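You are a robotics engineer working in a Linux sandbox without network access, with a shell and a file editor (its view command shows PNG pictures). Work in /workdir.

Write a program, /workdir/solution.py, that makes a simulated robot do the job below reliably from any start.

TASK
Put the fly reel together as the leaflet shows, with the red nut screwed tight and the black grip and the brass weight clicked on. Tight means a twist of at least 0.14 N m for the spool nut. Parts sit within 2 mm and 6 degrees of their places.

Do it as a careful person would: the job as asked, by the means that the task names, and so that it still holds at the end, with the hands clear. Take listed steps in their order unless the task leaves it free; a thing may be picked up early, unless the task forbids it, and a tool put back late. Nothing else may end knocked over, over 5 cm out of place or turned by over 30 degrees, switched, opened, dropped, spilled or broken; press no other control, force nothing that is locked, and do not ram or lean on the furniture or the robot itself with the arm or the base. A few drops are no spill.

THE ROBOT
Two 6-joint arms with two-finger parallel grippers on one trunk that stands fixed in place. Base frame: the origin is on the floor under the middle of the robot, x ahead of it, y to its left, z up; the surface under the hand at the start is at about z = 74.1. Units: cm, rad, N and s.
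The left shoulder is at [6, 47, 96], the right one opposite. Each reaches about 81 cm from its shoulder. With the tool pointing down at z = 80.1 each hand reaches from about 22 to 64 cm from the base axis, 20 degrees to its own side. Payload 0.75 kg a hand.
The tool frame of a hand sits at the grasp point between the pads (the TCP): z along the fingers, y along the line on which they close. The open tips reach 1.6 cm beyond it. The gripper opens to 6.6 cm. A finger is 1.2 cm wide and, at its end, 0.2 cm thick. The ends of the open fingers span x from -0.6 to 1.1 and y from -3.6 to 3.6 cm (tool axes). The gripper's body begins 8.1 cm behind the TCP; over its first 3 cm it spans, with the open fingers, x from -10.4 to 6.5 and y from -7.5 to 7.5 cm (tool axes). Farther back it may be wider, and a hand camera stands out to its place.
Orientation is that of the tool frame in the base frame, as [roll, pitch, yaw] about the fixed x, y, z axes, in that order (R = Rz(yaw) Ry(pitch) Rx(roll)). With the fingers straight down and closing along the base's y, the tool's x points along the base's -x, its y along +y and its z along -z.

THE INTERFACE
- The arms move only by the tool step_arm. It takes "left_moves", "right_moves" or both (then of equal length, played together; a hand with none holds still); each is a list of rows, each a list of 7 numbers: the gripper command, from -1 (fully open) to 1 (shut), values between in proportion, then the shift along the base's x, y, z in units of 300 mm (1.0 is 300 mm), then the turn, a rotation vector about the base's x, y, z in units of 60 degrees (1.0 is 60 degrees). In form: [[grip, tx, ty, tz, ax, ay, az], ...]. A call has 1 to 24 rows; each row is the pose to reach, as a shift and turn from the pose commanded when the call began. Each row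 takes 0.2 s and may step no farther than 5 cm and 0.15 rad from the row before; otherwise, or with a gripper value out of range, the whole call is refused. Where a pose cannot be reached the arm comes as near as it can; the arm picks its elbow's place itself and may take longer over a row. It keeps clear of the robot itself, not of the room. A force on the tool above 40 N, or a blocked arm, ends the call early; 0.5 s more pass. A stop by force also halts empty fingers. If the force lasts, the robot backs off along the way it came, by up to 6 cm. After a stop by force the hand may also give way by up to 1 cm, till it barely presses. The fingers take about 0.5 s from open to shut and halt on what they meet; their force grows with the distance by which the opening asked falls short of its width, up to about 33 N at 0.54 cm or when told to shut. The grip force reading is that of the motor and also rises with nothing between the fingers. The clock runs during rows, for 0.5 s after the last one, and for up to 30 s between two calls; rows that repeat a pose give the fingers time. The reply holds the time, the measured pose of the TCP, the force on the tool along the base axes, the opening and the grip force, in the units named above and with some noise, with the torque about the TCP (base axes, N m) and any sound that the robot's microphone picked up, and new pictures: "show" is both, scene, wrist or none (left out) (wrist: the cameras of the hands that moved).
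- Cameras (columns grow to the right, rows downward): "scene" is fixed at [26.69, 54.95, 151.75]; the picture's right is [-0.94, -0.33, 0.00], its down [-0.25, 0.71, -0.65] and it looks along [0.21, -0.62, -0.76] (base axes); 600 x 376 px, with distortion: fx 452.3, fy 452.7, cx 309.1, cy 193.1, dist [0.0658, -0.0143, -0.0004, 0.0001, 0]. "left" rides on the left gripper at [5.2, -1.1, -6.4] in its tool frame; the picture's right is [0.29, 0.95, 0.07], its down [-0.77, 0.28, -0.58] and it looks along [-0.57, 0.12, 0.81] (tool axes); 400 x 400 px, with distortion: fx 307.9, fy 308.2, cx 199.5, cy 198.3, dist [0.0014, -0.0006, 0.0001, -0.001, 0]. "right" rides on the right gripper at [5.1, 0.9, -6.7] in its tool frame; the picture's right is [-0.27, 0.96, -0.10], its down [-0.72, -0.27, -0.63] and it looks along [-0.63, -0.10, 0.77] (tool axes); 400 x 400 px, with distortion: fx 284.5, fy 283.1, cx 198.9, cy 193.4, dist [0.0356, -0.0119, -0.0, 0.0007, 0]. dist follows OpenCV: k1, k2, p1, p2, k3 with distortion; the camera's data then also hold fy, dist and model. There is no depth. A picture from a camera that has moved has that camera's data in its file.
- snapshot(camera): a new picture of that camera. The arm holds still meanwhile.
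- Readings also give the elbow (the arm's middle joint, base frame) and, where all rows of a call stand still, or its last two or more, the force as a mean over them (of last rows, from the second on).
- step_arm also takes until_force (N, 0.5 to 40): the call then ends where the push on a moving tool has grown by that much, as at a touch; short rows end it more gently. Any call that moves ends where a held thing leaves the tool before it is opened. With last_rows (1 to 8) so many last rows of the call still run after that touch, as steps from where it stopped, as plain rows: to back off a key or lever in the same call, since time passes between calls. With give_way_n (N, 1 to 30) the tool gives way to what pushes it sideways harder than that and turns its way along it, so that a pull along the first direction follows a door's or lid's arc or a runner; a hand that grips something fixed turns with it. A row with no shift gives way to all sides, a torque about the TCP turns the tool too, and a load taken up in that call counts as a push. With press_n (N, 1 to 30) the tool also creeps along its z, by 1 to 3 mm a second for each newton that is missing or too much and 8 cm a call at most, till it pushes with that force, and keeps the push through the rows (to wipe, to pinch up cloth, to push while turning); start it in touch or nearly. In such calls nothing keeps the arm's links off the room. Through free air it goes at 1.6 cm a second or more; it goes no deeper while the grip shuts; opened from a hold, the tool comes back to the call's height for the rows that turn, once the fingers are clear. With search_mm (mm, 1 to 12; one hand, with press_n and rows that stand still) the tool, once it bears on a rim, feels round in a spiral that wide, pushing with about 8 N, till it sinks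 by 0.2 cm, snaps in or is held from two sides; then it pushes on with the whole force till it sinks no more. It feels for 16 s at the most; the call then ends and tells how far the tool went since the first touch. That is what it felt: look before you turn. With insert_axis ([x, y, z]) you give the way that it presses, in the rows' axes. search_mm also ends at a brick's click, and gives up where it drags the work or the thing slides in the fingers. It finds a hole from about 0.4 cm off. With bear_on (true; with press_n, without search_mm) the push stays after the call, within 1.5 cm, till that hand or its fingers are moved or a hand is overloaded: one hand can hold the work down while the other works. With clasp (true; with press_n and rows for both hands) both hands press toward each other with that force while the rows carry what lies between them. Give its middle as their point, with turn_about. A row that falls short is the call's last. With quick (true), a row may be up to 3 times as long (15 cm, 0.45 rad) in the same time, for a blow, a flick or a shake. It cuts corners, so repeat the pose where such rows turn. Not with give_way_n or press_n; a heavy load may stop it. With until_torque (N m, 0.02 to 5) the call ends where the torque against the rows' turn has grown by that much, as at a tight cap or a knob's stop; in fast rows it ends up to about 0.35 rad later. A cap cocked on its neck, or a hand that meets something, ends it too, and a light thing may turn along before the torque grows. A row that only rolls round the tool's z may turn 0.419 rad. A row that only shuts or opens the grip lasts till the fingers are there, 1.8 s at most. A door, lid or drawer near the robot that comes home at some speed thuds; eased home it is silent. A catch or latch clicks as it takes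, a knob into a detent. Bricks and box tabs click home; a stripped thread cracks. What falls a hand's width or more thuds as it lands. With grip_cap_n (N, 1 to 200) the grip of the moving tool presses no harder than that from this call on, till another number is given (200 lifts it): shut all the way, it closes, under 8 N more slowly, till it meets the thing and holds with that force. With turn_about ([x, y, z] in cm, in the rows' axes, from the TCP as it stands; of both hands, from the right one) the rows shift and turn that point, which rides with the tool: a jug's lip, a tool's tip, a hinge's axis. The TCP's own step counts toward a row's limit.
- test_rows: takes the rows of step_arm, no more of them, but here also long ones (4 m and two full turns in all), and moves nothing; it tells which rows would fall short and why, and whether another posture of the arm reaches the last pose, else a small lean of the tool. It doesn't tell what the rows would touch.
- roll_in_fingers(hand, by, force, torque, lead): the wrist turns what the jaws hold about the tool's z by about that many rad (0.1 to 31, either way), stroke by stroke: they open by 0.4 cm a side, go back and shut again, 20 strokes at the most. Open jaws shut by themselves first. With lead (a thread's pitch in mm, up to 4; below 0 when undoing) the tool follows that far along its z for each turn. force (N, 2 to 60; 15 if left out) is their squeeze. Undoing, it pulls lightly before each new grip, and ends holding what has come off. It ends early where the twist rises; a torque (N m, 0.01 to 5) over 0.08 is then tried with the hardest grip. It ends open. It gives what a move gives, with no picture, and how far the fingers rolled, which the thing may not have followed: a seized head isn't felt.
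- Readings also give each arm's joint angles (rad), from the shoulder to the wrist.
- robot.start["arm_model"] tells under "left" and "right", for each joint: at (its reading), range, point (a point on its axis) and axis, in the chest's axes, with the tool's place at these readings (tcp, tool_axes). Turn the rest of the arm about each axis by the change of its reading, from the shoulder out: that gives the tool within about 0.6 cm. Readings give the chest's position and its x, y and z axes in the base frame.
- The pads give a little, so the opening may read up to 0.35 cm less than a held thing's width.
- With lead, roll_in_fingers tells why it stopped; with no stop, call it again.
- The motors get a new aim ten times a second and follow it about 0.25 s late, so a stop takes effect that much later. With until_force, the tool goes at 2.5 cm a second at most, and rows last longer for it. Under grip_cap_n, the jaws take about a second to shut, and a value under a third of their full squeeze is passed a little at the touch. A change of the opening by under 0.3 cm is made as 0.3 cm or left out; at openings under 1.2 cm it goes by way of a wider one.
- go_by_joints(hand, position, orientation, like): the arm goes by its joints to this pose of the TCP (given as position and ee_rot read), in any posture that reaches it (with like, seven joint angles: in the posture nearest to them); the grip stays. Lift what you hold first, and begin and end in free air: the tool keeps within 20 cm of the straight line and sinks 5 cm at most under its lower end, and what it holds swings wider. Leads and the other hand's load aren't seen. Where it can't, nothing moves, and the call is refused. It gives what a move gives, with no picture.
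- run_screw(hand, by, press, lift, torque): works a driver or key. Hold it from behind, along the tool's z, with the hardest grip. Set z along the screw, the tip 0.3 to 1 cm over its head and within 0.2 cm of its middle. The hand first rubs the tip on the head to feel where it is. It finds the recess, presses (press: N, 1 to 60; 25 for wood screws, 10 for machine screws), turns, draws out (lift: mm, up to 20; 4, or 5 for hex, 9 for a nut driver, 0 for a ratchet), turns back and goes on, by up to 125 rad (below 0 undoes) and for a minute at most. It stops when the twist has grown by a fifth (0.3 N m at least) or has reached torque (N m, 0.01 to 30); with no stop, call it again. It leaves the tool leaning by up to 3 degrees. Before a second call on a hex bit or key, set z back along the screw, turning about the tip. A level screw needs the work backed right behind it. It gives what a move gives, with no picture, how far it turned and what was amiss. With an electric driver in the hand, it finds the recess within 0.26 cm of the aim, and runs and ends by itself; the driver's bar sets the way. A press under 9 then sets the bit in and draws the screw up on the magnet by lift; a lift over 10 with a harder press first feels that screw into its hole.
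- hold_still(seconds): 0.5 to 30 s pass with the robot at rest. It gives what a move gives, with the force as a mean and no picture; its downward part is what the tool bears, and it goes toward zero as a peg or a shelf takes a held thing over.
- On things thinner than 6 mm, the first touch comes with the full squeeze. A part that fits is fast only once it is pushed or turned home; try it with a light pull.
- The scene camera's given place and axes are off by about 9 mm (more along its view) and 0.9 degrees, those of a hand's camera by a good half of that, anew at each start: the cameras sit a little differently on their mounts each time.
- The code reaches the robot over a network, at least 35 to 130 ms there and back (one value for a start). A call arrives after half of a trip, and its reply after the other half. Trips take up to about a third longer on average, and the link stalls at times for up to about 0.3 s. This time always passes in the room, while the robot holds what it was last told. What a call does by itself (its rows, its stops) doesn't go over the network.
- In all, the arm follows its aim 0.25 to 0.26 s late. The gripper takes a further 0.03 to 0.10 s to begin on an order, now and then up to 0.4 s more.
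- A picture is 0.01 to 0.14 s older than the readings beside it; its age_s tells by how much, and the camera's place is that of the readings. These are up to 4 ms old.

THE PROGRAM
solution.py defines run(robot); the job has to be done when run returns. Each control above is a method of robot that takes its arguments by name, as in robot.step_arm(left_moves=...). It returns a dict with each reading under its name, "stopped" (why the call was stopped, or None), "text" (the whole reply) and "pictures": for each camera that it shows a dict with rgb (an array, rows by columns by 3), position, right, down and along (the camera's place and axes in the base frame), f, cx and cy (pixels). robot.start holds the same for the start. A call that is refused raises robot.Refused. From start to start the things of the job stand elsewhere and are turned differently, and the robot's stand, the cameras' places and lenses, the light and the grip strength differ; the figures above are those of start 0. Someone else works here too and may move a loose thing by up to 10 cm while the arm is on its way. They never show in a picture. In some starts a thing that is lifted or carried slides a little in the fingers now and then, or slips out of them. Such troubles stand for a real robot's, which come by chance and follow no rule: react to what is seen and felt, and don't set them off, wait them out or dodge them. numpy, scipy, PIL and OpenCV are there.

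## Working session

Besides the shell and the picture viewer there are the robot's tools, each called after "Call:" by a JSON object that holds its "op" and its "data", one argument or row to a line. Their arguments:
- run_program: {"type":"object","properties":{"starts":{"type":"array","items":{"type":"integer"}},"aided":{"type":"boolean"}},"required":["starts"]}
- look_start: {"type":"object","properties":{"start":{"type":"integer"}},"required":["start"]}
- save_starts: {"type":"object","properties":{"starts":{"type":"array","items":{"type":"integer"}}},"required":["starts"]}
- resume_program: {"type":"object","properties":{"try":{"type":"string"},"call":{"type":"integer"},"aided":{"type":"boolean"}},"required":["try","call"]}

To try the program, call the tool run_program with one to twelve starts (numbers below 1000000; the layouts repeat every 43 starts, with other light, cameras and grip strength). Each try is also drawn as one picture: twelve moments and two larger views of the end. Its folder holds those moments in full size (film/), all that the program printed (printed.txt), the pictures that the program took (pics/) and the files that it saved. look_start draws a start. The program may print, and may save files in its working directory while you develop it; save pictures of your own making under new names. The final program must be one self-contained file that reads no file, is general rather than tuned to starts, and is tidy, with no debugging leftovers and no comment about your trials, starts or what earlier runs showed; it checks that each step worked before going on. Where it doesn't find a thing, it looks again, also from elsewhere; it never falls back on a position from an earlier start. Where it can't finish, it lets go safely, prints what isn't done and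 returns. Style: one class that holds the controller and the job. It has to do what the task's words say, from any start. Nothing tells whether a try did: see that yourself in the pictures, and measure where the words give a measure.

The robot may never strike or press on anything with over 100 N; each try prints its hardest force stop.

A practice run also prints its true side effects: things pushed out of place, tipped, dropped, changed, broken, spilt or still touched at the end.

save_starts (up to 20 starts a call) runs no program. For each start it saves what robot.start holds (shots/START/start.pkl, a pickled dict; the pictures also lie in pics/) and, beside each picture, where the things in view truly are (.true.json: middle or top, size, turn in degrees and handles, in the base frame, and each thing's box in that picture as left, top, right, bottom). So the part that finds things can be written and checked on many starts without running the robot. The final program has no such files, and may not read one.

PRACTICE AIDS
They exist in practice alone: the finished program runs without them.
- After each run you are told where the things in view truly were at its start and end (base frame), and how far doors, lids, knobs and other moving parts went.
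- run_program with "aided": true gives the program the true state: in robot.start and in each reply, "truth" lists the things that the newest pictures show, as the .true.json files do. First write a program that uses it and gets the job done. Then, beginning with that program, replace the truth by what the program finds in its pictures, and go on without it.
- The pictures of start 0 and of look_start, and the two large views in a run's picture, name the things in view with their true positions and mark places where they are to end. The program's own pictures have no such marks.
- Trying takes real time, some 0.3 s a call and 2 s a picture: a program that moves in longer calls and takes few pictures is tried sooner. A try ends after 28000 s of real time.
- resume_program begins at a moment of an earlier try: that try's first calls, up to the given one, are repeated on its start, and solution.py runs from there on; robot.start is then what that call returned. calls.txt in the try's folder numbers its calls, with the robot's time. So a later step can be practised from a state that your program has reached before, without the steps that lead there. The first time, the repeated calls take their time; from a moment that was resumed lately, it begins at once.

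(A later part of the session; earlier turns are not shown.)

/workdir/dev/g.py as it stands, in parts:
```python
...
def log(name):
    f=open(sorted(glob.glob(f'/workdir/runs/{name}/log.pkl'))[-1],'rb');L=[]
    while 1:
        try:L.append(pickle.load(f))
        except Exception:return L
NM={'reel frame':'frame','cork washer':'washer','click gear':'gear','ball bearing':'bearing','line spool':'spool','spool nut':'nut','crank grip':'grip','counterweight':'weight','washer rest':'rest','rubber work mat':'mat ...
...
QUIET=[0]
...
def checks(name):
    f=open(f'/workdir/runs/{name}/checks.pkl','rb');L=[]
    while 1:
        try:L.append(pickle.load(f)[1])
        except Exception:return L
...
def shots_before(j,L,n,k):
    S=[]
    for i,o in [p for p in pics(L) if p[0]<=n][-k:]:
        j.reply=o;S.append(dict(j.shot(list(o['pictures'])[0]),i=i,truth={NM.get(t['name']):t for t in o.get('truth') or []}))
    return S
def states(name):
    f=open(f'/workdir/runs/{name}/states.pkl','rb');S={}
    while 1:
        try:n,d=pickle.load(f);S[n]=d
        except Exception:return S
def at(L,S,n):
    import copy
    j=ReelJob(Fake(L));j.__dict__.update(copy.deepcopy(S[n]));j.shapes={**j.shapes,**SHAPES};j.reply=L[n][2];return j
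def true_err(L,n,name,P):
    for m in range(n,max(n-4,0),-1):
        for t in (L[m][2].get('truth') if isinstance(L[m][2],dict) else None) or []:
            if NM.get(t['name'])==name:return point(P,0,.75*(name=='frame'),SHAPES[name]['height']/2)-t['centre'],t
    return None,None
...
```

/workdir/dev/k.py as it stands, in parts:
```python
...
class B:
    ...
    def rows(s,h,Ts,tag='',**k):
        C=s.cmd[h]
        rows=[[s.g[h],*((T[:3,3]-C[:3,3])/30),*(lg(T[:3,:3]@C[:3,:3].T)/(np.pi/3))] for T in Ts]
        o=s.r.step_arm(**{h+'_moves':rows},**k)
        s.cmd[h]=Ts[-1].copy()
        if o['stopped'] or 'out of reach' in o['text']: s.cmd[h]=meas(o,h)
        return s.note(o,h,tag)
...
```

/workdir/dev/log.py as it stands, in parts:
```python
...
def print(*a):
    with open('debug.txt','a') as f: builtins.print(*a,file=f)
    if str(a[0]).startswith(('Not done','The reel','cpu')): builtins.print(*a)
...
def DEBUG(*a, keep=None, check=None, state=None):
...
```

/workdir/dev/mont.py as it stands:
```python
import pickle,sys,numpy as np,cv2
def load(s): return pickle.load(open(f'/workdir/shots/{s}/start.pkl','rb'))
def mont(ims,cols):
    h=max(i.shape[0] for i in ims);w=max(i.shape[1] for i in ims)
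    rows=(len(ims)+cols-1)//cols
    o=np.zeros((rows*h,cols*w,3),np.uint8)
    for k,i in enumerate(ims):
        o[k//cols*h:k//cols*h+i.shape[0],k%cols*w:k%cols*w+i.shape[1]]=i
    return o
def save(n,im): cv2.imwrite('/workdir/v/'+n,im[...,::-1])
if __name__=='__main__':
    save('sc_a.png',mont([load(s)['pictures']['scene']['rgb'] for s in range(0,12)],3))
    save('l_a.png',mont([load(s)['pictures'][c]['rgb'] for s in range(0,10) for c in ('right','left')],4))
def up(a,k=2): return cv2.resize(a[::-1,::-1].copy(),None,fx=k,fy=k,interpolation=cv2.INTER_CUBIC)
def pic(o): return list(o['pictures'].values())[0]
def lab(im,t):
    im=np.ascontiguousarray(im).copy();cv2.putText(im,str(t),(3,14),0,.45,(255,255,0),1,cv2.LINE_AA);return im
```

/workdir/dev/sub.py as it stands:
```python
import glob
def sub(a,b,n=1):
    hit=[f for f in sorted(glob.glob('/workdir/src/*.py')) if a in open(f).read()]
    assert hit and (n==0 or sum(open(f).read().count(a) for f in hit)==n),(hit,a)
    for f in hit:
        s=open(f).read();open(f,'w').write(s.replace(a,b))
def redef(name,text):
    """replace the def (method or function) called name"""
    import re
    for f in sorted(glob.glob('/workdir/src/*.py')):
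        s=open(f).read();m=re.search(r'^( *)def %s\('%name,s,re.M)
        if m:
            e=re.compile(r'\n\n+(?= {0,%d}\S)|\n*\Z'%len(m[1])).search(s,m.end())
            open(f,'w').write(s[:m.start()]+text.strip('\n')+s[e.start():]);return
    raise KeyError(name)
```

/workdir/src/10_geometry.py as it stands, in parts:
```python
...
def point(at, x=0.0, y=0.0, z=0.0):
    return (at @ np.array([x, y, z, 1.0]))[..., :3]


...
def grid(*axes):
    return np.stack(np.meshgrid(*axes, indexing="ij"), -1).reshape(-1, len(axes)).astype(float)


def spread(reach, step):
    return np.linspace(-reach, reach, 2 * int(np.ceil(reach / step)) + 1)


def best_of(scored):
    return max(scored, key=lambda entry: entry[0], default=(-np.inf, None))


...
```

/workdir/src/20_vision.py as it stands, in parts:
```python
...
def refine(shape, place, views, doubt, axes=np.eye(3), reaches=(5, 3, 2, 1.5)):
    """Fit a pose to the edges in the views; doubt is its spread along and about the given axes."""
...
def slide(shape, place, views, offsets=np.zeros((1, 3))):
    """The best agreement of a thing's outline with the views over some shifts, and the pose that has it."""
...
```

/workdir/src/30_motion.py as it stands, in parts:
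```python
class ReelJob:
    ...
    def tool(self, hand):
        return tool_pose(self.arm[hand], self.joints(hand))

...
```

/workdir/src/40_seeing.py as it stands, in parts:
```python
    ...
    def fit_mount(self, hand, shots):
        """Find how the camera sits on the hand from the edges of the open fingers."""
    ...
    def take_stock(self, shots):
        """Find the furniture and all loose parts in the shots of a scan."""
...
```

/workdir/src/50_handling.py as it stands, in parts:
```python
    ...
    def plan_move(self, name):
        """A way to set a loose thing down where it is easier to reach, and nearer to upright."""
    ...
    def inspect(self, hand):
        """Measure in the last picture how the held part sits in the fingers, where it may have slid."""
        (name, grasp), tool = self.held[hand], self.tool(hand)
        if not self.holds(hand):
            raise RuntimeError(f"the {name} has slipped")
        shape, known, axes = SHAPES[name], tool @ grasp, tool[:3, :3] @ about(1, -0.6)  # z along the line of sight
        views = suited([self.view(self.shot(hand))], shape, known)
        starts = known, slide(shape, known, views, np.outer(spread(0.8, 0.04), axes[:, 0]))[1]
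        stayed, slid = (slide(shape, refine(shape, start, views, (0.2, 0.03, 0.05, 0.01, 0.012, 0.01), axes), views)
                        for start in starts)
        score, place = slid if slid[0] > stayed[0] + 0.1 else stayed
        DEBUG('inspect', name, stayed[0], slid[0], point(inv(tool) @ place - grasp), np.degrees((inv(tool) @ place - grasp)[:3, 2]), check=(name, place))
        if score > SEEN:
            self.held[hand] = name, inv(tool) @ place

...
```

```bash
cd /workdir/dev; cat > r4.py <<'E'
# slides in the fingers between grasp and first contact
from g import *
for d in sorted(sum([glob.glob('/workdir/runs/%s*/states.pkl'%p) for p in sys.argv[1:]],[])):
    R=d.split('/')[-2];L=log(R);S=states(R);ks=sorted(S);n=0
    for i,c in enumerate(L):
        if c[3][-4:-2]==['pick','grasp']:
            k=[k for k in ks if k>i]
            if not k:continue
            j=at(L,S,k[0]);hand=[k for k in c[1] if k.endswith('moves')][0][:-6]
            if hand not in j.held:print(R,i,'not held',c[2][hand+'_grip_width']);continue
            name=j.held[hand][0];rows=[];n+=1
            for m in range(i-1,len(L)):
                if 'lower' in L[m][3] or not isinstance(L[m][2],dict):break
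                j.reply=L[m][2];t=[t for t in j.reply.get('truth') or [] if NM.get(t['name'])==name]
                if t:rows.append((m,point(inv(j.tool(hand)),*t[0]['centre']),t[0]['tilt'],j.reply[hand+'_grip_width']))
            P=np.array([r[1] for r in rows])
            if len(P)>1 and (norm(P-P[0],axis=1).max()>.42 or (rows[-1][2]%85>6 and rows[-1][2]<75)):print(R,name,*['%d%s%d'%r[:3] for r in rows])
E
python r4.py 024 025 027 028; cat > m1.py <<'E'
import resource,tracemalloc
from g import *
QUIET[0]=1
rss=lambda:resource.getrusage(0).ru_maxrss/1024
print('imports',rss())
R='028_start16';L=log(R);S=states(R);j=at(L,S,47);print('log',rss())
shots=shots_before(j,L,47,34);print('shots',rss())
t=time.process_time();tracemalloc.start();j.take_stock(shots[:18]);print('stock',rss(),tracemalloc.get_traced_memory()[1]/1e6,time.process_time()-t)
tracemalloc.reset_peak();j.fit_mount('left',shots[:9]);print('mount',rss(),tracemalloc.get_traced_memory()[1]/1e6)
tracemalloc.reset_peak();t=time.process_time();j.plan_move('grip');print('plan',rss(),tracemalloc.get_traced_memory()[1]/1e6,time.process_time()-t)
E
python m1.py
```

```text
024_start0 spool 192[0.97 0.04 2.02]0 193[0.97 0.06 2.02]0 194[1.02 0.08 2.07]0 195[-0.09 -0.5   1.96]2 196[-0.19 -0.35  1.93]0 197[-0.2  -0.35  1.97]0 198[-0.22 -0.36  1.99]0
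024_start0 nut 242[-0.07 -0.11  1.29]0 243[-0.11 -0.15  1.28]0 244[-0.1  -0.21  1.22]0 245[-0.18 -0.29  1.19]0 246[0.82 0.14 1.23]0 247[0.64 0.43 1.24]1 248[0.59 0.42 1.26]1 249[0.62 0.39 1.23]0
024_start0 grip 393[1.22 0.31 1.85]85 394[1.27 0.34 1.79]85 395[1.27 0.36 1.83]85 396[ 0.97 -0.17  1.21]1 397[ 0.97 -0.13  1.14]9
024_start5 spool 232[0.5  0.17 2.1 ]0 233[0.53 0.18 2.13]0 234[0.53 0.2  2.09]0 235[ 0.57 -0.36  2.18]0 236[ 0.57 -0.31  2.11]0 237[ 0.54 -0.33  2.09]0 238[ 0.55 -0.31  2.15]0
024_start5 nut 266[ 0.6  -0.04  1.29]0 267[ 0.56 -0.03  1.25]0 268[ 0.61 -0.07  1.3 ]0 269[ 0.63 -0.01  1.31]0 270[-0.14  0.13  1.27]1 271[-0.   -0.29  1.22]0 272[-0.06 -0.23  1.23]1 273[ 0.03 -0.21  1.32]0
025_start10 nut 374[ 0.21 -0.22  1.25]0 375[ 0.15 -0.17  1.26]0 376[ 0.28 -0.17  1.24]0 377[ 0.27 -0.12  1.28]0 378[0.56 0.1  1.3 ]1 379[0.58 0.09 1.26]0 380[0.6  0.09 1.23]11
025_start10 543 not held 0.0
025_start10 grip 560[-0.44 -0.05  1.82]86 561[-0.49 -0.08  1.77]86 562[-0.52 -0.14  1.77]86 563[-0.3  -0.27  1.81]32 564[-0.23 -0.18  1.79]1 565[-0.23 -0.2   1.8 ]11
025_start14 spool 213[-0.11  0.52  1.98]0 214[-0.19  0.4   1.87]0 215[-0.23  0.46  1.9 ]0 216[ 0.39 -0.16  1.89]23 217[-0.35 -0.06  1.95]2 218[-0.31 -0.04  1.89]1 219[-0.35  0.    1.93]1 220[-0.38 -0.01  1.95]1
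025_start14 nut 253[ 0.34 -0.82  1.45]0 254[ 0.32 -0.61  1.37]0 255[ 0.32 -0.63  1.46]1 256[ 0.25 -0.38  1.5 ]0 257[ 0.25 -0.37  1.5 ]1
025_start14 nut 274[0.25 0.38 1.34]0 275[0.23 0.48 1.21]0 276[0.29 0.42 1.18]0 277[0.11 0.35 1.21]0 278[ 0.4  -0.46  1.23]0 279[0.76 0.08 1.2 ]0 280[0.74 0.11 1.16]11 281[0.71 0.12 1.15]12
025_start17 bearing 123[ 0.11 -0.06  1.43]0 124[ 0.1  -0.23  1.4 ]0 125[ 0.11 -0.18  1.34]0 126[ 0.19 -0.16  1.35]0 127[ 0.12 -0.1   1.42]6 128[ 0.19 -0.16  1.42]7
025_start17 nut 246[-0.09 -0.2   1.62]0 247[-0.04 -0.25  1.68]0 248[-0.13 -0.21  1.69]0 249[ 0.11 -0.21  1.61]0 250[0.34 0.16 1.64]0 251[-0.04  0.08  1.65]0 252[0.01 0.09 1.6 ]1 253[0.04 0.08 1.7 ]12
025_start22 nut 289[0.54 0.23 1.02]0 290[0.51 0.22 1.04]0 291[0.48 0.18 1.06]0 292[0.48 0.2  0.98]0 293[ 0.3  -0.18  1.04]1 294[ 0.57 -0.04  1.  ]0 295[ 0.56 -0.13  1.05]0 296[ 0.64 -0.11  1.05]0
025_start22 grip 478[-0.33  0.21  1.31]86 479[-0.37  0.13  1.37]86 480[-0.41  0.19  1.45]86 481[0.07 0.19 1.56]8 482[0.01 0.17 1.52]1 483[-0.04  0.14  1.51]10
025_start28 gear 89[-0.61 -0.02  1.29]0 90[-0.5  -0.04  1.23]0 91[-0.52 -0.02  1.22]0 92[-0.36 -0.11  1.27]0 93[-0.31 -0.1   1.3 ]0 94[-0.3  -0.11  1.15]12
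025_start28 grip 456[-0.24 -0.15  1.52]86 457[-0.15 -0.09  1.49]86 458[-0.19 -0.09  1.48]85 459[-0.21  0.35  1.57]5 460[-0.24  0.36  1.55]2 461[-0.3   0.34  1.55]3
025_start7 gear 110[ 0.02 -0.15  1.17]0 111[ 0.04 -0.22  1.18]0 112[-0.01 -0.24  1.19]1 113[ 0.05 -0.15  1.2 ]0 114[ 0.1  -0.17  1.11]11 115[ 0.06 -0.16  1.16]12
025_start7 spool 219[0.48 0.26 2.01]0 220[0.46 0.23 2.05]0 221[0.49 0.22 2.01]0 222[0.12 0.08 2.11]1 223[ 0.15 -0.01  2.16]1 224[ 0.05 -0.01  2.11]0 225[0.08 0.01 2.09]1
025_start7 nut 269[0.5  0.15 1.22]0 270[0.53 0.23 1.21]0 271[0.49 0.19 1.23]0 272[ 0.35 -0.03  1.27]0 273[0.12 0.04 1.26]1 274[ 0.29 -0.07  1.52]0 275[ 0.33 -0.11  1.45]0 276[ 0.37 -0.14  1.49]1
025_start7 grip 533[-0.4   0.06  1.62]85 534[-0.48  0.06  1.58]85 535[-0.48  0.08  1.54]85 536[-0.23  0.12  1.51]2 537[-0.26  0.05  1.49]10
027_start1 washer 54[ 0.01 -0.02  1.2 ]0 55[-0.07  0.07  1.2 ]0 56[ 0.01 -0.01  1.17]0 57[ 0.39 -0.24  1.01]3 58[ 0.4  -0.16  1.03]0 59[ 0.45 -0.19  0.99]0 60[ 0.42 -0.18  1.05]0
027_start1 nut 231[0.35 0.19 1.3 ]0 232[0.22 0.15 1.27]0 233[0.31 0.09 1.27]0 234[0.46 0.22 1.21]0 235[ 0.01 -0.11  1.25]0 236[ 0.01 -0.11  1.25]0 237[ 0.02 -0.09  1.22]0 238[ 0.04 -0.14  1.21]0
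027_start1 grip 417[0.87 0.27 1.81]85 418[0.85 0.27 1.83]85 419[0.86 0.28 1.77]84 420[ 0.83 -0.21  1.64]23 421[ 0.7  -0.29  1.7 ]2 422[ 0.71 -0.19  1.69]2
027_start17 nut 254[-0.01 -0.09  1.6 ]0 255[ 0.09 -0.12  1.41]0 256[ 0.05 -0.13  1.45]0 257[ 0.12 -0.06  1.48]0 258[ 0.63 -0.02  1.47]1 259[0.31 0.28 1.47]1 260[0.32 0.26 1.43]0 261[0.26 0.26 1.48]1
027_start17 grip 441[0.74 0.45 1.84]86 442[0.75 0.34 1.79]86 443[0.76 0.35 1.69]86 444[1.09 0.22 1.55]1 445[1.03 0.22 1.6 ]1
027_start2 spool 191[0.36 0.33 2.2 ]0 192[0.35 0.45 2.14]0 193[0.32 0.49 2.09]0 194[ 0.58 -0.51  2.2 ]0 195[ 0.65 -0.51  2.21]0 196[ 0.6  -0.48  2.24]0
027_start2 nut 241[ 0.67 -0.06  1.49]0 242[ 0.71 -0.08  1.49]0 243[ 0.72 -0.05  1.47]0 244[ 0.71 -0.29  1.49]0 245[0.05 0.45 1.52]0 246[-0.03 -0.45  1.43]0 247[-0.02 -0.36  1.52]0 248[-0.06 -0.36  1.53]0
027_start2 grip 433[ 0.64 -0.19  1.91]86 434[ 0.67 -0.13  1.93]86 435[ 0.81 -0.18  1.9 ]86 436[1.16 0.1  1.58]7 437[1.17 0.11 1.7 ]6
027_start3 spool 197[ 0.25 -0.19  2.19]0 198[ 0.22 -0.13  2.13]0 199[ 0.28 -0.17  2.09]0 200[-0.18  0.08  2.05]21 201[0.02 0.14 2.06]0 202[0.11 0.24 2.06]0 203[0.01 0.21 2.08]0
027_start3 grip 448[-0.06 -0.21  1.86]85 449[-0.1  -0.19  1.89]85 450[-0.11 -0.17  1.81]85 451[-0.09  0.2   1.59]1 452[-0.15  0.32  1.69]10
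027_start30 spool 201[-0.18  0.07  1.92]0 202[-0.18  0.08  1.92]0 203[-0.1   0.09  1.94]0 204[0.45 0.06 2.5 ]1 205[0.48 0.11 2.5 ]2 206[0.45 0.1  2.46]0 207[0.46 0.05 2.48]0
027_start30 nut 234[-0.1   0.02  1.26]0 235[-0.07  0.02  1.3 ]0 236[-0.07  0.08  1.3 ]0 237[0.2  0.24 1.31]0 238[ 0.39 -0.25  1.33]1 239[ 0.52 -0.23  1.26]1 240[ 0.52 -0.23  1.27]1 241[ 0.52 -0.22  1.31]1
027_start32 washer 73[ 0.93 -0.08  1.29]0 74[ 0.84 -0.17  1.3 ]0 75[ 0.86 -0.16  1.35]0 76[ 0.74 -0.48  1.33]1 77[ 0.65 -0.45  1.35]1 78[ 0.67 -0.48  1.32]1
027_start32 spool 197[0.25 0.5  2.18]2 198[0.22 0.57 2.22]2 199[0.28 0.54 2.14]2 200[-0.05 -0.44  2.22]1 201[ 0.38 -0.67  2.12]1 202[ 0.4  -0.65  2.15]0 203[ 0.37 -0.65  2.14]0
027_start32 grip 422[ 0.74 -0.83  1.54]86 423[ 0.81 -0.67  1.58]86 424[ 0.73 -0.68  1.58]86 425[0.39 0.42 1.93]18 426[0.53 0.57 2.07]2 427[0.6  0.53 2.05]2
027_start32 weight 470[0.73 0.34 1.33]17 471[0.74 0.23 1.24]16 472[0.74 0.16 1.26]15 473[0.82 0.03 1.27]16 474[0.79 0.04 1.2 ]15
027_start36 spool 172[0.7  0.   2.25]0 173[ 0.74 -0.02  2.21]0 174[ 0.8  -0.06  2.21]0 175[0.59 0.37 2.33]1 176[0.5  0.33 2.31]0 177[0.48 0.37 2.31]0
027_start36 nut 226[0.71 0.22 1.35]0 227[0.73 0.24 1.37]0 228[0.73 0.17 1.37]0 229[0.72 0.15 1.48]1 230[-0.01 -0.04  1.42]2 231[-0.01 -0.04  1.42]2 232[-0.11 -0.01  1.41]1 233[-0.07 -0.06  1.42]1
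027_start36 grip 390[ 0.43 -0.37  1.59]86 391[ 0.45 -0.31  1.58]86 392[ 0.52 -0.34  1.59]86 393[ 0.74 -0.47  1.84]8 394[ 0.7  -0.52  1.89]2 395[ 0.72 -0.45  1.88]2
028_start11 spool 197[1.17 0.47 2.12]3 198[1.17 0.4  2.12]2 199[1.2  0.42 2.02]3 200[ 0.4  -0.53  2.25]2 201[ 0.3  -0.49  2.22]2 202[ 0.36 -0.46  2.28]0 203[ 0.33 -0.48  2.24]0
028_start11 nut 231[ 0.69 -0.68  1.31]0 232[ 0.77 -0.59  1.29]1 233[ 0.69 -0.65  1.3 ]1 234[ 0.57 -0.39  1.39]1 235[0.11 0.49 1.33]1 236[-0.17 -0.09  1.39]1 237[-0.25 -0.08  1.4 ]1 238[-0.24 -0.15  1.41]1
028_start11 grip 399[ 1.57 -0.16  1.62]86 400[ 1.54 -0.18  1.59]86 401[ 1.61 -0.28  1.54]86 402[ 0.52 -0.36  1.42]92 403[ 0.55 -0.33  1.4 ]91
028_start11 grip 418[ 0.42 -0.26  1.37]86 419[ 0.42 -0.35  1.37]86 420[ 0.45 -0.32  1.34]87 421[1.23 0.08 1.31]36 422[0.96 0.43 1.32]2 423[1.03 0.39 1.36]2
028_start11 weight 466[1.29 0.28 1.51]0 467[1.28 0.28 1.45]0 468[1.34 0.29 1.41]0 469[-0.27  0.36  1.01]10 470[-0.2  -0.13  1.11]1 471[-0.25 -0.08  1.08]1
028_start12 spool 207[-0.09 -0.19  2.07]0 208[-0.09 -0.19  2.04]0 209[-0.05 -0.17  1.97]0 210[ 0.4  -0.13  2.17]1 211[ 0.5  -0.1   2.22]0 212[ 0.45 -0.06  2.14]0 213[ 0.46 -0.02  2.18]0
028_start13 spool 219[ 0.63 -0.46  2.11]0 220[ 0.62 -0.21  2.11]0 221[ 0.58 -0.29  2.11]0 222[0.59 0.   2.16]0 223[0.6  0.06 2.2 ]0 224[0.68 0.02 2.14]0
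028_start13 weight 495[ 0.37 -0.36  1.18]0 496[ 0.38 -0.34  1.16]0 497[ 0.41 -0.33  1.18]0 498[ 0.04 -0.09  1.26]1 499[-0.06 -0.06  1.24]1 500[-0.05 -0.04  1.23]1
028_start15 spool 228[-0.31 -0.17  1.72]0 229[-0.33 -0.13  1.7 ]0 230[-0.34 -0.05  1.77]0 231[0.46 0.26 1.91]11 232[ 0.46 -0.11  1.94]1 233[ 0.46 -0.03  1.94]0 234[ 0.46 -0.15  1.94]0
028_start15 nut 262[0.51 0.36 0.78]0 263[0.55 0.41 0.84]0 264[0.55 0.33 0.74]0 265[0.67 0.   0.71]0 266[ 0.72 -0.04  0.69]1
028_start15 nut 281[ 0.47 -0.52  1.09]0 282[ 0.56 -0.39  1.03]0 283[ 0.46 -0.43  1.03]1 284[ 0.43 -0.36  1.05]1 285[0.26 0.41 1.06]0 286[-0.15 -0.04  1.06]1 287[-0.08 -0.06  1.13]0 288[-0.04  0.03  1.11]0
028_start15 grip 460[-0.2  -0.35  1.25]86 461[-0.18 -0.44  1.3 ]86 462[-0.2  -0.39  1.37]86 463[-0.34  0.44  1.59]47 464[0.23 0.14 1.68]2 465[0.21 0.12 1.69]2 466[0.27 0.12 1.7 ]2
028_start15 weight 515[ 0.32 -0.66  0.82]0 516[ 0.3  -0.58  0.86]0 517[ 0.27 -0.61  0.88]0 518[ 0.25 -0.26  0.98]0 519[ 0.23 -0.34  0.99]0
028_start32 washer 57[0.9  0.36 1.47]0 58[0.78 0.35 1.45]0 59[0.82 0.34 1.44]0 60[ 0.83 -0.06  1.47]0 61[ 0.87 -0.02  1.4 ]1 62[0.81 0.01 1.41]1
028_start32 spool 207[ 0.06 -0.6   2.18]2 208[ 0.07 -0.61  2.16]2 209[ 0.09 -0.61  2.15]2 210[-0.28  0.38  2.13]0 211[0.42 0.62 2.21]1 212[0.42 0.63 2.22]1 213[0.36 0.6  2.2 ]0
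028_start32 nut 241[-0.31 -0.15  1.53]0 242[-0.45 -0.08  1.4 ]0 243[-0.37 -0.09  1.5 ]0 244[-0.43 -0.1   1.44]1 245[ 0.83 -0.09  1.47]1 246[ 0.83 -0.08  1.47]1 247[0.89 0.02 1.44]0 248[ 0.86 -0.03  1.46]0
028_start32 grip 503[-0.19 -0.58  1.8 ]85 504[-0.28 -0.62  1.75]85 505[-0.27 -0.71  1.82]86 506[-0.73  0.45  1.78]34 507[-0.15  0.69  1.77]1 508[-0.23  0.7   1.77]2
028_start32 grip 523[ 1.03 -0.17  1.76]0 524[ 1.05 -0.2   1.76]0 525[ 1.   -0.22  1.76]0 526[ 0.49 -0.63  1.75]1 527[ 0.47 -0.63  1.7 ]1 528[ 0.44 -0.61  1.69]1
028_start32 weight 550[0.76 0.07 1.45]17 551[0.79 0.16 1.48]16 552[0.72 0.16 1.55]15 553[ 0.72 -0.18  1.43]15 554[ 0.72 -0.23  1.42]15
028_start32 weight 567[ 0.76 -0.28  1.33]0 568[ 0.73 -0.36  1.33]0 569[ 0.72 -0.33  1.3 ]0 570[ 0.37 -0.59  1.29]0 571[ 0.36 -0.59  1.31]0 572[ 0.31 -0.62  1.34]0
028_start38 nut 318[0.36 0.29 1.18]0 319[0.36 0.26 1.11]0 320[0.29 0.29 1.13]0 321[0.21 0.28 1.2 ]1 322[ 0.38 -0.2   1.14]1 323[0.52 0.15 1.25]0 324[0.5  0.12 1.2 ]1 325[0.49 0.18 1.15]1
028_start38 grip 487[-0.46 -0.38  1.79]86 488[-0.52 -0.28  1.92]86 489[-0.52 -0.2   1.86]85 490[-0.22  0.27  1.72]38 491[ 0.05 -0.1   1.76]5 492[ 0.09 -0.09  1.7 ]5
028_start4 washer 73[0.12 0.11 1.1 ]0 74[-0.48  0.07  1.46]0 75[-0.75  0.07  1.58]1 76[-0.67  0.05  1.43]1 77[-0.73  0.04  1.47]2 78[-0.72  0.08  1.45]3
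028_start4 spool 267[ 0.36 -0.2   2.15]0 268[ 0.2  -0.07  2.22]0 269[ 0.26 -0.08  2.26]0 270[ 0.27 -0.03  2.74]0 271[ 0.25 -0.12  2.79]0 272[ 0.24 -0.06  2.79]1
028_start6 washer 76[0.7 0.2 1.2]0 77[0.78 0.16 1.2 ]0 78[0.81 0.27 1.16]0 79[-0.01  0.13  0.92]1 80[-0.06  0.11  0.93]0 81[-0.02  0.    0.91]1 82[0.03 0.11 0.95]1
028_start6 spool 225[-0.07 -0.23  2.02]0 226[-0.09 -0.37  2.02]0 227[-0.09 -0.38  2.04]0 228[0.16 0.47 2.11]0 229[ 0.57 -0.19  2.13]0 230[ 0.53 -0.26  2.15]0 231[ 0.6  -0.29  2.09]0 232[ 0.51 -0.26  2.13]0
028_start6 nut 259[-0.11 -0.05  1.33]0 260[-0.09 -0.05  1.35]0 261[-0.1  -0.04  1.3 ]0 262[-0.12  0.12  1.31]1 263[ 0.23 -0.47  1.32]1 264[ 0.29 -0.39  1.3 ]1 265[ 0.28 -0.46  1.33]0
028_start6 grip 427[ 0.05 -0.14  1.5 ]85 428[ 0.03 -0.04  1.52]85 429[ 0.03 -0.13  1.6 ]83 430[ 0.17 -0.22  2.05]11 431[ 0.09 -0.23  2.08]11
028_start8 nut 261[ 0.13 -0.1   1.15]0 262[ 0.1  -0.05  1.24]1 263[ 0.09 -0.05  1.19]0 264[ 0.1  -0.1   1.31]1 265[ 0.57 -0.03  1.25]0 266[ 0.59 -0.07  1.29]0 267[ 0.56 -0.02  1.22]1
028_start9 nut 241[0.29 0.63 1.26]0 242[0.29 0.63 1.25]0 243[0.32 0.63 1.22]1 244[0.21 0.59 1.3 ]0 245[-0.05  0.39  1.19]1 246[-0.06  0.43  1.25]1 247[-0.1   0.34  1.25]1
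028_start9 grip 407[-0.21  0.47  0.85]85 408[-0.23  0.44  0.8 ]85 409[-0.19  0.44  0.85]85 410[ 0.16 -0.37  0.95]98 411[ 0.12 -0.43  1.11]89 412[ 0.15 -0.48  1.06]89
028_start9 grip 429[0.47 0.59 1.31]85 430[0.65 0.6  1.27]85 431[0.52 0.54 1.27]85 432[0.89 0.83 1.5 ]16 433[0.86 0.71 1.49]9 434[0.9  0.65 1.5 ]9
imports 102.01171875
log 116.45703125
shots 242.62109375
stock 385.6328125 150.167306 36.78145995
mount 385.6328125 31.307653
plan 385.6328125 39.974784 7.976936537
```

```bash
cd /workdir/dev; cat > r4.py <<'E'
# slides in the fingers between grasp and first contact
from g import *
for d in sorted(sum([glob.glob('/workdir/runs/%s*/states.pkl'%p) for p in sys.argv[1:]],[])):
    R=d.split('/')[-2];L=log(R);S=states(R);ks=sorted(S);C=checks(R)
    for i,c in enumerate(L):
        if c[3][-4:-2]==['pick','grasp']:
            k=[k for k in ks if k>i]
            if not k:continue
            j=at(L,S,k[0]);hand=[k for k in c[1] if k.endswith('moves')][0][:-6]
            if hand not in j.held:print(R,i,'not held',c[2][hand+'_grip_width']);continue
            name=j.held[hand][0];rows=[]
            ck=[x for x in C if x['n']<i and x['name']==name][-1];off=true_err(L,ck['n'],name,ck['place'])[0]
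            if off is None:continue
            for m in range(i-1,k[0]+1):
                if not isinstance(L[m][2],dict):break
                j.reply=L[m][2];t=[t for t in j.reply.get('truth') or [] if NM.get(t['name'])==name]
                if t:rows.append((m,point(inv(j.tool(hand)),*t[0]['centre']+off),t[0]['tilt'],j.reply[hand+'_grip_width'],-j.tool(hand)[2,0]))
            P=np.array([r[1] for r in rows])
            if len(P)>1 and norm(P-P[0],axis=1).max()>.36:print(R,name,*['%d%s%d w%.2f gx%.1f|'%(r[0],(r[1]-P[0]).round(1),*r[2:]) for r in rows[1:]])
E
python r4.py 024 025 027 028
```

```text
025_start10 543 not held 0.0
025_start14 nut 254[-0.   0.2 -0.1]0 w2.55 gx0.6| 255[-0.   0.2  0. ]1 w2.55 gx0.6| 256[-0.5  0.3  0.4]0 w2.55 gx0.6|
025_start14 grip 445[ 0.   0.2 -0. ]85 w1.62 gx-0.7| 446[-0.   0.1 -0. ]85 w1.62 gx-0.7| 447[-0.1 -0.3  0.2]6 w1.62 gx0.6| 448[-0.1 -0.3  0.2]3 w1.62 gx0.7|
027_start17 gear 112[ 0.1  0.2 -0.1]0 w3.44 gx0.0| 113[ 0.   0.2 -0.2]0 w3.44 gx-0.0| 114[ 0.1  0.3 -0.2]0 w3.41 gx-0.0|
027_start2 spool 192[-0.   0.1 -0.1]0 w3.00 gx-0.0| 193[-0.   0.2 -0.1]0 w3.00 gx-0.0| 194[-0.2 -0.5 -0. ]0 w3.00 gx-0.0|
027_start30 spool 202[-0.  0.  0.]0 w2.99 gx-0.0| 203[0.1 0.  0. ]0 w2.99 gx-0.0| 204[ 0.  -0.3  0.6]1 w2.98 gx0.0| 205[ 0.1 -0.3  0.6]2 w2.98 gx0.0|
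027_start30 nut 235[ 0. -0.  0.]0 w2.60 gx-0.0| 236[0.  0.1 0. ]0 w2.60 gx-0.0| 237[0.3 0.2 0. ]0 w2.60 gx-0.0|
028_start11 weight 467[-0.   0.  -0.1]0 w1.28 gx-0.3| 468[ 0.   0.  -0.1]0 w1.28 gx-0.3| 469[0.4 0.2 0. ]10 w1.28 gx-0.2| 470[0.3 0.4 0.2]1 w1.28 gx-0.3|
028_start15 weight 516[-0.   0.1  0. ]0 w1.29 gx0.0| 517[-0.1  0.   0.1]0 w1.29 gx0.0| 518[-0.1  0.4  0.2]0 w1.29 gx-0.0|
028_start17 washer 91[ 0.1 -0.1  0. ]0 w4.50 gx0.0| 92[ 0.  -0.1 -0.1]0 w4.50 gx0.0| 93[-0.3 -0.2 -0.1]0 w4.50 gx0.0|
028_start17 gear 127[ 0.1 -0.  -0.1]0 w3.56 gx-0.0| 128[ 0.1 -0.  -0.1]0 w3.56 gx0.0| 129[ 0.3 -0.1 -0.1]0 w3.56 gx0.0|
028_start38 grip 488[-0.1  0.1  0.1]86 w1.63 gx0.7| 489[-0.1  0.2  0.1]85 w1.63 gx0.7| 490[ 0.2 -0.3 -0.1]38 w1.63 gx-0.2| 491[-0.3 -0.3 -0.1]5 w1.63 gx-0.6|
028_start4 washer 74[-0.6 -0.   0.4]0 w4.31 gx0.4| 75[-0.9 -0.   0.5]1 w4.27 gx0.4| 76[-0.8  0.   0.3]1 w4.27 gx0.4|
028_start4 spool 268[-0.2  0.1  0.1]0 w2.99 gx-0.0| 269[-0.1  0.1  0.1]0 w2.99 gx-0.0| 270[-0.1  0.1  0.6]0 w2.98 gx0.0|
028_start4 nut 306[-0. -0. -0.]0 w2.56 gx0.0| 307[-0.1  0.  -0. ]0 w2.56 gx0.0| 308[-0.  -0.   0.4]0 w2.54 gx0.0|
```

```bash
cd /workdir; grep "inspect" runs/027_start30/debug.txt | sed -n 7,11p | cut -c1-150; grep "inspect" runs/028_start4/debug.txt | tail -13 | cut -c1-150; cat dev/i0.py dev/i1.py
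```

```text
147 inspect bearing 0.65 0.65 [-0.01 -0.    0.01] [ 0.02  0.02 -0.  ] | TRUE bearing [-0.11 -0.27 -0.02] tilt 0/0
205 inspect spool 0.56 0.78 [0.08 0.01 0.4 ] [-1.73 -0.25  0.03] | TRUE spool [-0.07 -0.28 -0.04] tilt 2/2 dyaw -1
206 inspect spool 0.79 0.79 [-0.01  0.    0.02] [-0.08 -0.01  0.  ] | TRUE spool [-0.06 -0.26 -0.09] tilt 0/0 dyaw 0
239 inspect nut 0.50 0.50 [-0.05  0.   -0.01] [ 0.02 -0.04  0.  ] | TRUE nut [-0.11 -0.3  -0.22] tilt 1/1
240 inspect nut 0.54 0.54 [-0. -0. -0.] [0.03 0.01 0.  ] | TRUE nut [-0.11 -0.28 -0.21] tilt 0/1
168 inspect gear 0.75 0.75 [0. 0. 0.] [ 0.07 -0.   -0.05] | TRUE gear [-0.11 -0.03  0.05] tilt 0/0
203 inspect bearing 0.48 0.81 [ 0.04 -0.06  0.11] [ 0.17 -0.09  0.02] | TRUE bearing [ 0.18 -0.05  0.27] tilt 0/0
219 inspect bearing 0.73 0.73 [ 0.01  0.02 -0.01] [-0.01  0.15  0.  ] | TRUE bearing [ 0.07 -0.05  0.05] tilt 0/0
220 inspect bearing 0.73 0.73 [ 0.01  0.01 -0.01] [0.01 0.03 0.  ] | TRUE bearing [ 0.06 -0.01  0.07] tilt 0/0
270 inspect spool 0.21 0.29 [-0.03 -0.04  0.07] [ 0.2  -0.06  0.  ] | TRUE spool [-0.01 -0.01  0.38] tilt 1/0 dyaw -2
271 inspect spool 0.18 0.28 [ 0.22 -0.05  0.22] [-0.98  0.14  0.01] | TRUE spool [0.07 0.22 0.27] tilt 1/0 dyaw -2
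310 inspect nut 0.54 0.58 [0.06 0.02 0.06] [ 0.02 -0.08  0.  ] | TRUE nut [ 0.11 -0.07  0.12] tilt 1/1
311 inspect nut 0.53 0.55 [-0.    0.01 -0.01] [ 0.06 -0.05  0.  ] | TRUE nut [ 0.11 -0.05  0.15] tilt 0/0
476 inspect grip 0.75 0.74 [ 0.07 -0.01  0.01] [-0.05  0.04  0.05] | TRUE grip [-0.07 -0.11  0.  ] tilt 1/1
498 inspect grip 0.39 0.39 [-0.02  0.01 -0.01] [ 0.04 -0.12 -0.  ] | TRUE grip [ 0.12 -0.05 -0.14] tilt 0/2
499 inspect grip 0.58 0.58 [-0.01  0.04  0.01] [ 0.07 -0.24  0.  ] | TRUE grip [ 0.08  0.   -0.11] tilt 0/3
528 inspect weight 0.75 0.75 [-0.01  0.01  0.  ] [-0.15 -0.02 -0.  ] | TRUE weight [ 0.13 -0.03  0.06] tilt 0/1
529 inspect weight 0.47 0.47 [-0.01  0.01 -0.  ] [-0.09  0.01  0.  ] | TRUE weight [0.08 0.03 0.1 ] tilt 1/0
from g import *
D=[]
for r in sys.argv[1:] or RUNS:
    L=log(r);S=states(r);C=checks(r)
    ref=[(c['n'],true_err(L,c['n'],c['name'],c['place'])[0],c['name']) for c in C if c['what']==['track'] and c['name'] in('frame','spool')]
    ref=[x for x in ref if x[1] is not None];med=np.median([x[1] for x in ref if x[2]=='frame'],0)
    for c in C:
        if c['what']!=['inspect']:continue
        n=c['n'];off=med.copy()
        for m,e,_ in ref:
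            if m==n and norm(e-med)<.4:off[:2]=e[:2]
        o=dict(L[n][2]);D.append(dict(run=r,n=n,L={0:L[0],**{m:L[m] if m==n else (0,0,0) for m in range(n-4,n+1)}},S={n:S[n]},off=off,first='line_up' not in L[n][3]))
pickle.dump(D,open('/tmp/insp.pkl','wb'));print(len(D))
from g import *
QUIET[0]=1
D=pickle.load(open('/tmp/insp.pkl','rb'));R={}
for d in D:
    if not d['first']:continue
    j=at(d['L'],d['S'],d['n']);hand=list(j.held)[0];name,g0=j.held[hand];T=j.tool(hand)
    j.inspect(hand);g=j.held[hand][1]
    e0,t=true_err(d['L'],d['n'],name,T@g0);e1,_=true_err(d['L'],d['n'],name,T@g)
    if e0 is None:continue
    e0,e1=[(e-d['off'])@T[:3,:3] for e in(e0,e1)];tilt=np.degrees(np.arccos((T@g)[2,2]))
    k=name+('-lying' if lying(T@g) else '-lean' if T[2,2]>-.95 else '')
    R.setdefault(k,[]).append(np.r_[e0,e1,tilt-t['tilt']])
    if len(sys.argv)>1 or abs(e1[0])>.2 or abs(e0[0])>.2 or abs(tilt-t['tilt'])>4:print(d['run'],d['n'],k,e0,e1,'tilt %.0f/%d'%(tilt,t['tilt']))
for k,v in sorted(R.items()):v=np.array(v);print('%-14s %2d'%(k,len(v)),'mean',v.mean(0),'rms',(v**2).mean(0)**.5)
```

```bash
cd /workdir/dev; python i0.py $(cd ../runs; ls -d 027* 028* 025_start14 | grep -v 028_start16); python i1.py > /tmp/i_old.txt; cat > f4.py <<'E'
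from sub import *
sub('''        starts = known, slide(shape, known, views, np.outer(spread(0.8, 0.04), axes[:, 0]))[1]
        stayed, slid = (slide(shape, refine(shape, start, views, (0.2, 0.03, 0.05, 0.01, 0.012, 0.01), axes), views)
                        for start in starts)
        score, place = slid if slid[0] > stayed[0] + 0.1 else stayed
        DEBUG('inspect', name, stayed[0], slid[0],''','''        aside, down = np.outer(spread(0.8, 0.04), axes[:, 0]), grid([0], [0], np.arange(-1, -0.34, 0.05))
        doubt, fits = (0.2, 0.03, 0.02 + 0.03 * shape["radius"], 0.01, 0.012, 0.01), []
        for rarity, offsets in (0, np.zeros((1, 3))), (0.1, aside), (0.1, down):
            start = slide(shape, known, views, offsets)[1]
            score, place = slide(shape, refine(shape, start, views, doubt, axes), views)
            fits.append((score - rarity, place))
        score, place = best_of(fits)
        DEBUG('inspect', name, [f[0] for f in fits],''')
E
python f4.py; python i1.py > /tmp/i_new.txt; cat /tmp/i_old.txt; echo; diff /tmp/i_old.txt /tmp/i_new.txt | grep '^>'
```

```text
380
027_start2 436 grip-lean [ 0.17 -0.05 -0.14] [ 0.18 -0.04 -0.13] tilt 0/7
027_start32 473 weight-lean [-0.06  0.03  0.49] [-0.06  0.03  0.49] tilt 0/16
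027_start36 447 weight-lean [-0.3  -0.1   0.12] [-0.2  -0.1   0.18] tilt 0/1
027_start38 468 nut [-0.21  0.05  0.05] [-0.09  0.05  0.08] tilt 0/0
027_start38 799 nut [0.31 0.03 0.03] [ 0.13  0.04 -0.01] tilt 179/1
028_start12 71 washer [-0.41  0.06  0.2 ] [-0.    0.05  0.45] tilt 0/0
028_start12 457 grip-lean [-0.2  -0.09  0.09] [-0.22 -0.09  0.05] tilt 1/0
028_start32 553 weight-lean [ 0.14 -0.01  0.16] [ 0.12 -0.01  0.15] tilt 0/15
028_start38 491 grip-lean [ 0.19  0.09 -0.04] [ 0.11  0.08 -0.09] tilt 1/5
028_start4 76 washer-lean [ 0.81 -0.03 -0.28] [ 0.5   0.02 -0.49] tilt 1/1
028_start4 91 washer-lean [ 0.57  0.03 -0.53] [ 0.6   0.02 -0.48] tilt 1/6
028_start4 111 washer-lean [ 0.22  0.04 -0.71] [ 0.21  0.05 -0.69] tilt 1/6
028_start6 430 grip-lean [ 0.16  0.21 -0.12] [ 0.11  0.23 -0.14] tilt 0/11
028_start9 433 grip-lean [-0.22 -0.18  0.04] [-0.22 -0.18  0.04] tilt 0/9
bearing        26 mean [-0.01 -0.   -0.03 -0.   -0.   -0.04  0.08] rms [0.08 0.04 0.13 0.08 0.04 0.11 0.38]
bearing-lean    5 mean [ 0.    0.   -0.02 -0.01  0.01 -0.05  0.11] rms [0.09 0.07 0.05 0.08 0.08 0.07 0.14]
frame          10 mean [ 0.04 -0.01  0.    0.03  0.    0.    0.18] rms [0.06 0.05 0.05 0.05 0.04 0.05 0.39]
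frame-lean      3 mean [-0.01  0.05 -0.06 -0.02  0.05 -0.06  0.23] rms [0.02 0.06 0.06 0.02 0.05 0.06 0.27]
gear           17 mean [-0.   -0.   -0.11  0.04 -0.   -0.08  0.25] rms [0.06 0.04 0.12 0.08 0.04 0.1  0.28]
gear-lean       4 mean [-0.04 -0.02 -0.11 -0.   -0.02 -0.09  0.04] rms [0.05 0.05 0.14 0.01 0.05 0.12 0.47]
grip           19 mean [-0.   -0.    0.02 -0.01 -0.    0.02 -0.63] rms [0.06 0.03 0.07 0.04 0.03 0.07 1.11]
grip-lean      19 mean [-0.01 -0.01 -0.01 -0.01 -0.01 -0.02 -2.42] rms [0.12 0.11 0.1  0.11 0.11 0.1  3.85]
grip-lying      8 mean [-0.03  0.02 -0.06 -0.03  0.02 -0.07 -0.49] rms [0.1  0.1  0.08 0.1  0.09 0.09 1.27]
nut            50 mean [-0.    0.   -0.02 -0.01  0.01 -0.03  3.56] rms [ 0.08  0.03  0.09  0.05  0.03  0.08 25.16]
nut-lean        8 mean [ 0.01 -0.02 -0.    0.   -0.01 -0.01  0.19] rms [0.09 0.09 0.21 0.09 0.09 0.18 0.43]
spool          18 mean [ 0.02  0.01 -0.09  0.01  0.02 -0.07 -0.08] rms [0.07 0.04 0.18 0.06 0.05 0.13 0.4 ]
spool-lean      2 mean [ 0.01  0.07 -0.09  0.03  0.08 -0.06 -0.03] rms [0.04 0.08 0.11 0.04 0.09 0.08 0.21]
washer         19 mean [-0.02  0.   -0.02  0.01 -0.   -0.01  0.09] rms [0.12 0.05 0.09 0.05 0.05 0.12 0.5 ]
washer-lean     5 mean [ 0.29 -0.01 -0.33  0.24  0.   -0.35 -1.95] rms [0.46 0.04 0.42 0.36 0.04 0.44 3.16]
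weight         23 mean [ 0.   -0.01 -0.02 -0.01 -0.   -0.03 -0.31] rms [0.08 0.05 0.08 0.07 0.05 0.08 0.6 ]
weight-lean     6 mean [-0.05 -0.04  0.14 -0.03 -0.04  0.15 -5.34] rms [0.14 0.06 0.22 0.1  0.06 0.22 8.79]

> 027_start38 468 nut [-0.21  0.05  0.05] [-0.21  0.05  0.05] tilt 1/0
> 027_start38 799 nut [0.31 0.03 0.03] [0.11 0.04 0.01] tilt 179/1
> 028_start12 71 washer [-0.41  0.06  0.2 ] [0.08 0.07 0.35] tilt 1/0
> 028_start12 457 grip-lean [-0.2  -0.09  0.09] [-0.22 -0.09  0.06] tilt 1/0
> 028_start4 91 washer-lean [ 0.57  0.03 -0.53] [ 0.58  0.02 -0.45] tilt 1/6
> 028_start4 111 washer-lean [ 0.22  0.04 -0.71] [ 0.4   0.04 -0.32] tilt 2/6
> bearing        26 mean [-0.01 -0.   -0.03 -0.   -0.   -0.04  0.08] rms [0.08 0.04 0.13 0.08 0.04 0.11 0.39]
> frame          10 mean [ 0.04 -0.01  0.    0.03  0.    0.    0.19] rms [0.06 0.05 0.05 0.05 0.04 0.05 0.39]
> frame-lean      3 mean [-0.01  0.05 -0.06 -0.02  0.05 -0.06  0.24] rms [0.02 0.06 0.06 0.02 0.05 0.06 0.28]
> gear           17 mean [-0.   -0.   -0.11  0.04 -0.   -0.07  0.25] rms [0.06 0.04 0.12 0.07 0.04 0.12 0.27]
> gear-lean       4 mean [-0.04 -0.02 -0.11 -0.   -0.02 -0.1   0.04] rms [0.05 0.05 0.14 0.01 0.05 0.13 0.48]
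> grip           19 mean [-0.   -0.    0.02 -0.01 -0.    0.02 -0.63] rms [0.06 0.03 0.07 0.05 0.03 0.07 1.11]
> grip-lean      19 mean [-0.01 -0.01 -0.01 -0.01 -0.01 -0.02 -2.43] rms [0.12 0.11 0.1  0.11 0.11 0.1  3.85]
> nut            50 mean [-0.    0.   -0.02 -0.02  0.01 -0.03  3.57] rms [ 0.08  0.03  0.09  0.06  0.03  0.08 25.16]
> nut-lean        8 mean [ 0.01 -0.02 -0.    0.   -0.01 -0.01  0.19] rms [0.09 0.09 0.21 0.09 0.09 0.18 0.42]
> spool          18 mean [ 0.02  0.01 -0.09  0.01  0.03 -0.04 -0.09] rms [0.07 0.04 0.18 0.06 0.05 0.07 0.41]
> washer         19 mean [-0.02  0.   -0.02  0.01  0.   -0.02  0.07] rms [0.12 0.05 0.09 0.05 0.05 0.1  0.49]
> washer-lean     5 mean [ 0.29 -0.01 -0.33  0.28  0.   -0.27 -1.8 ] rms [0.46 0.04 0.42 0.39 0.03 0.33 2.95]
```

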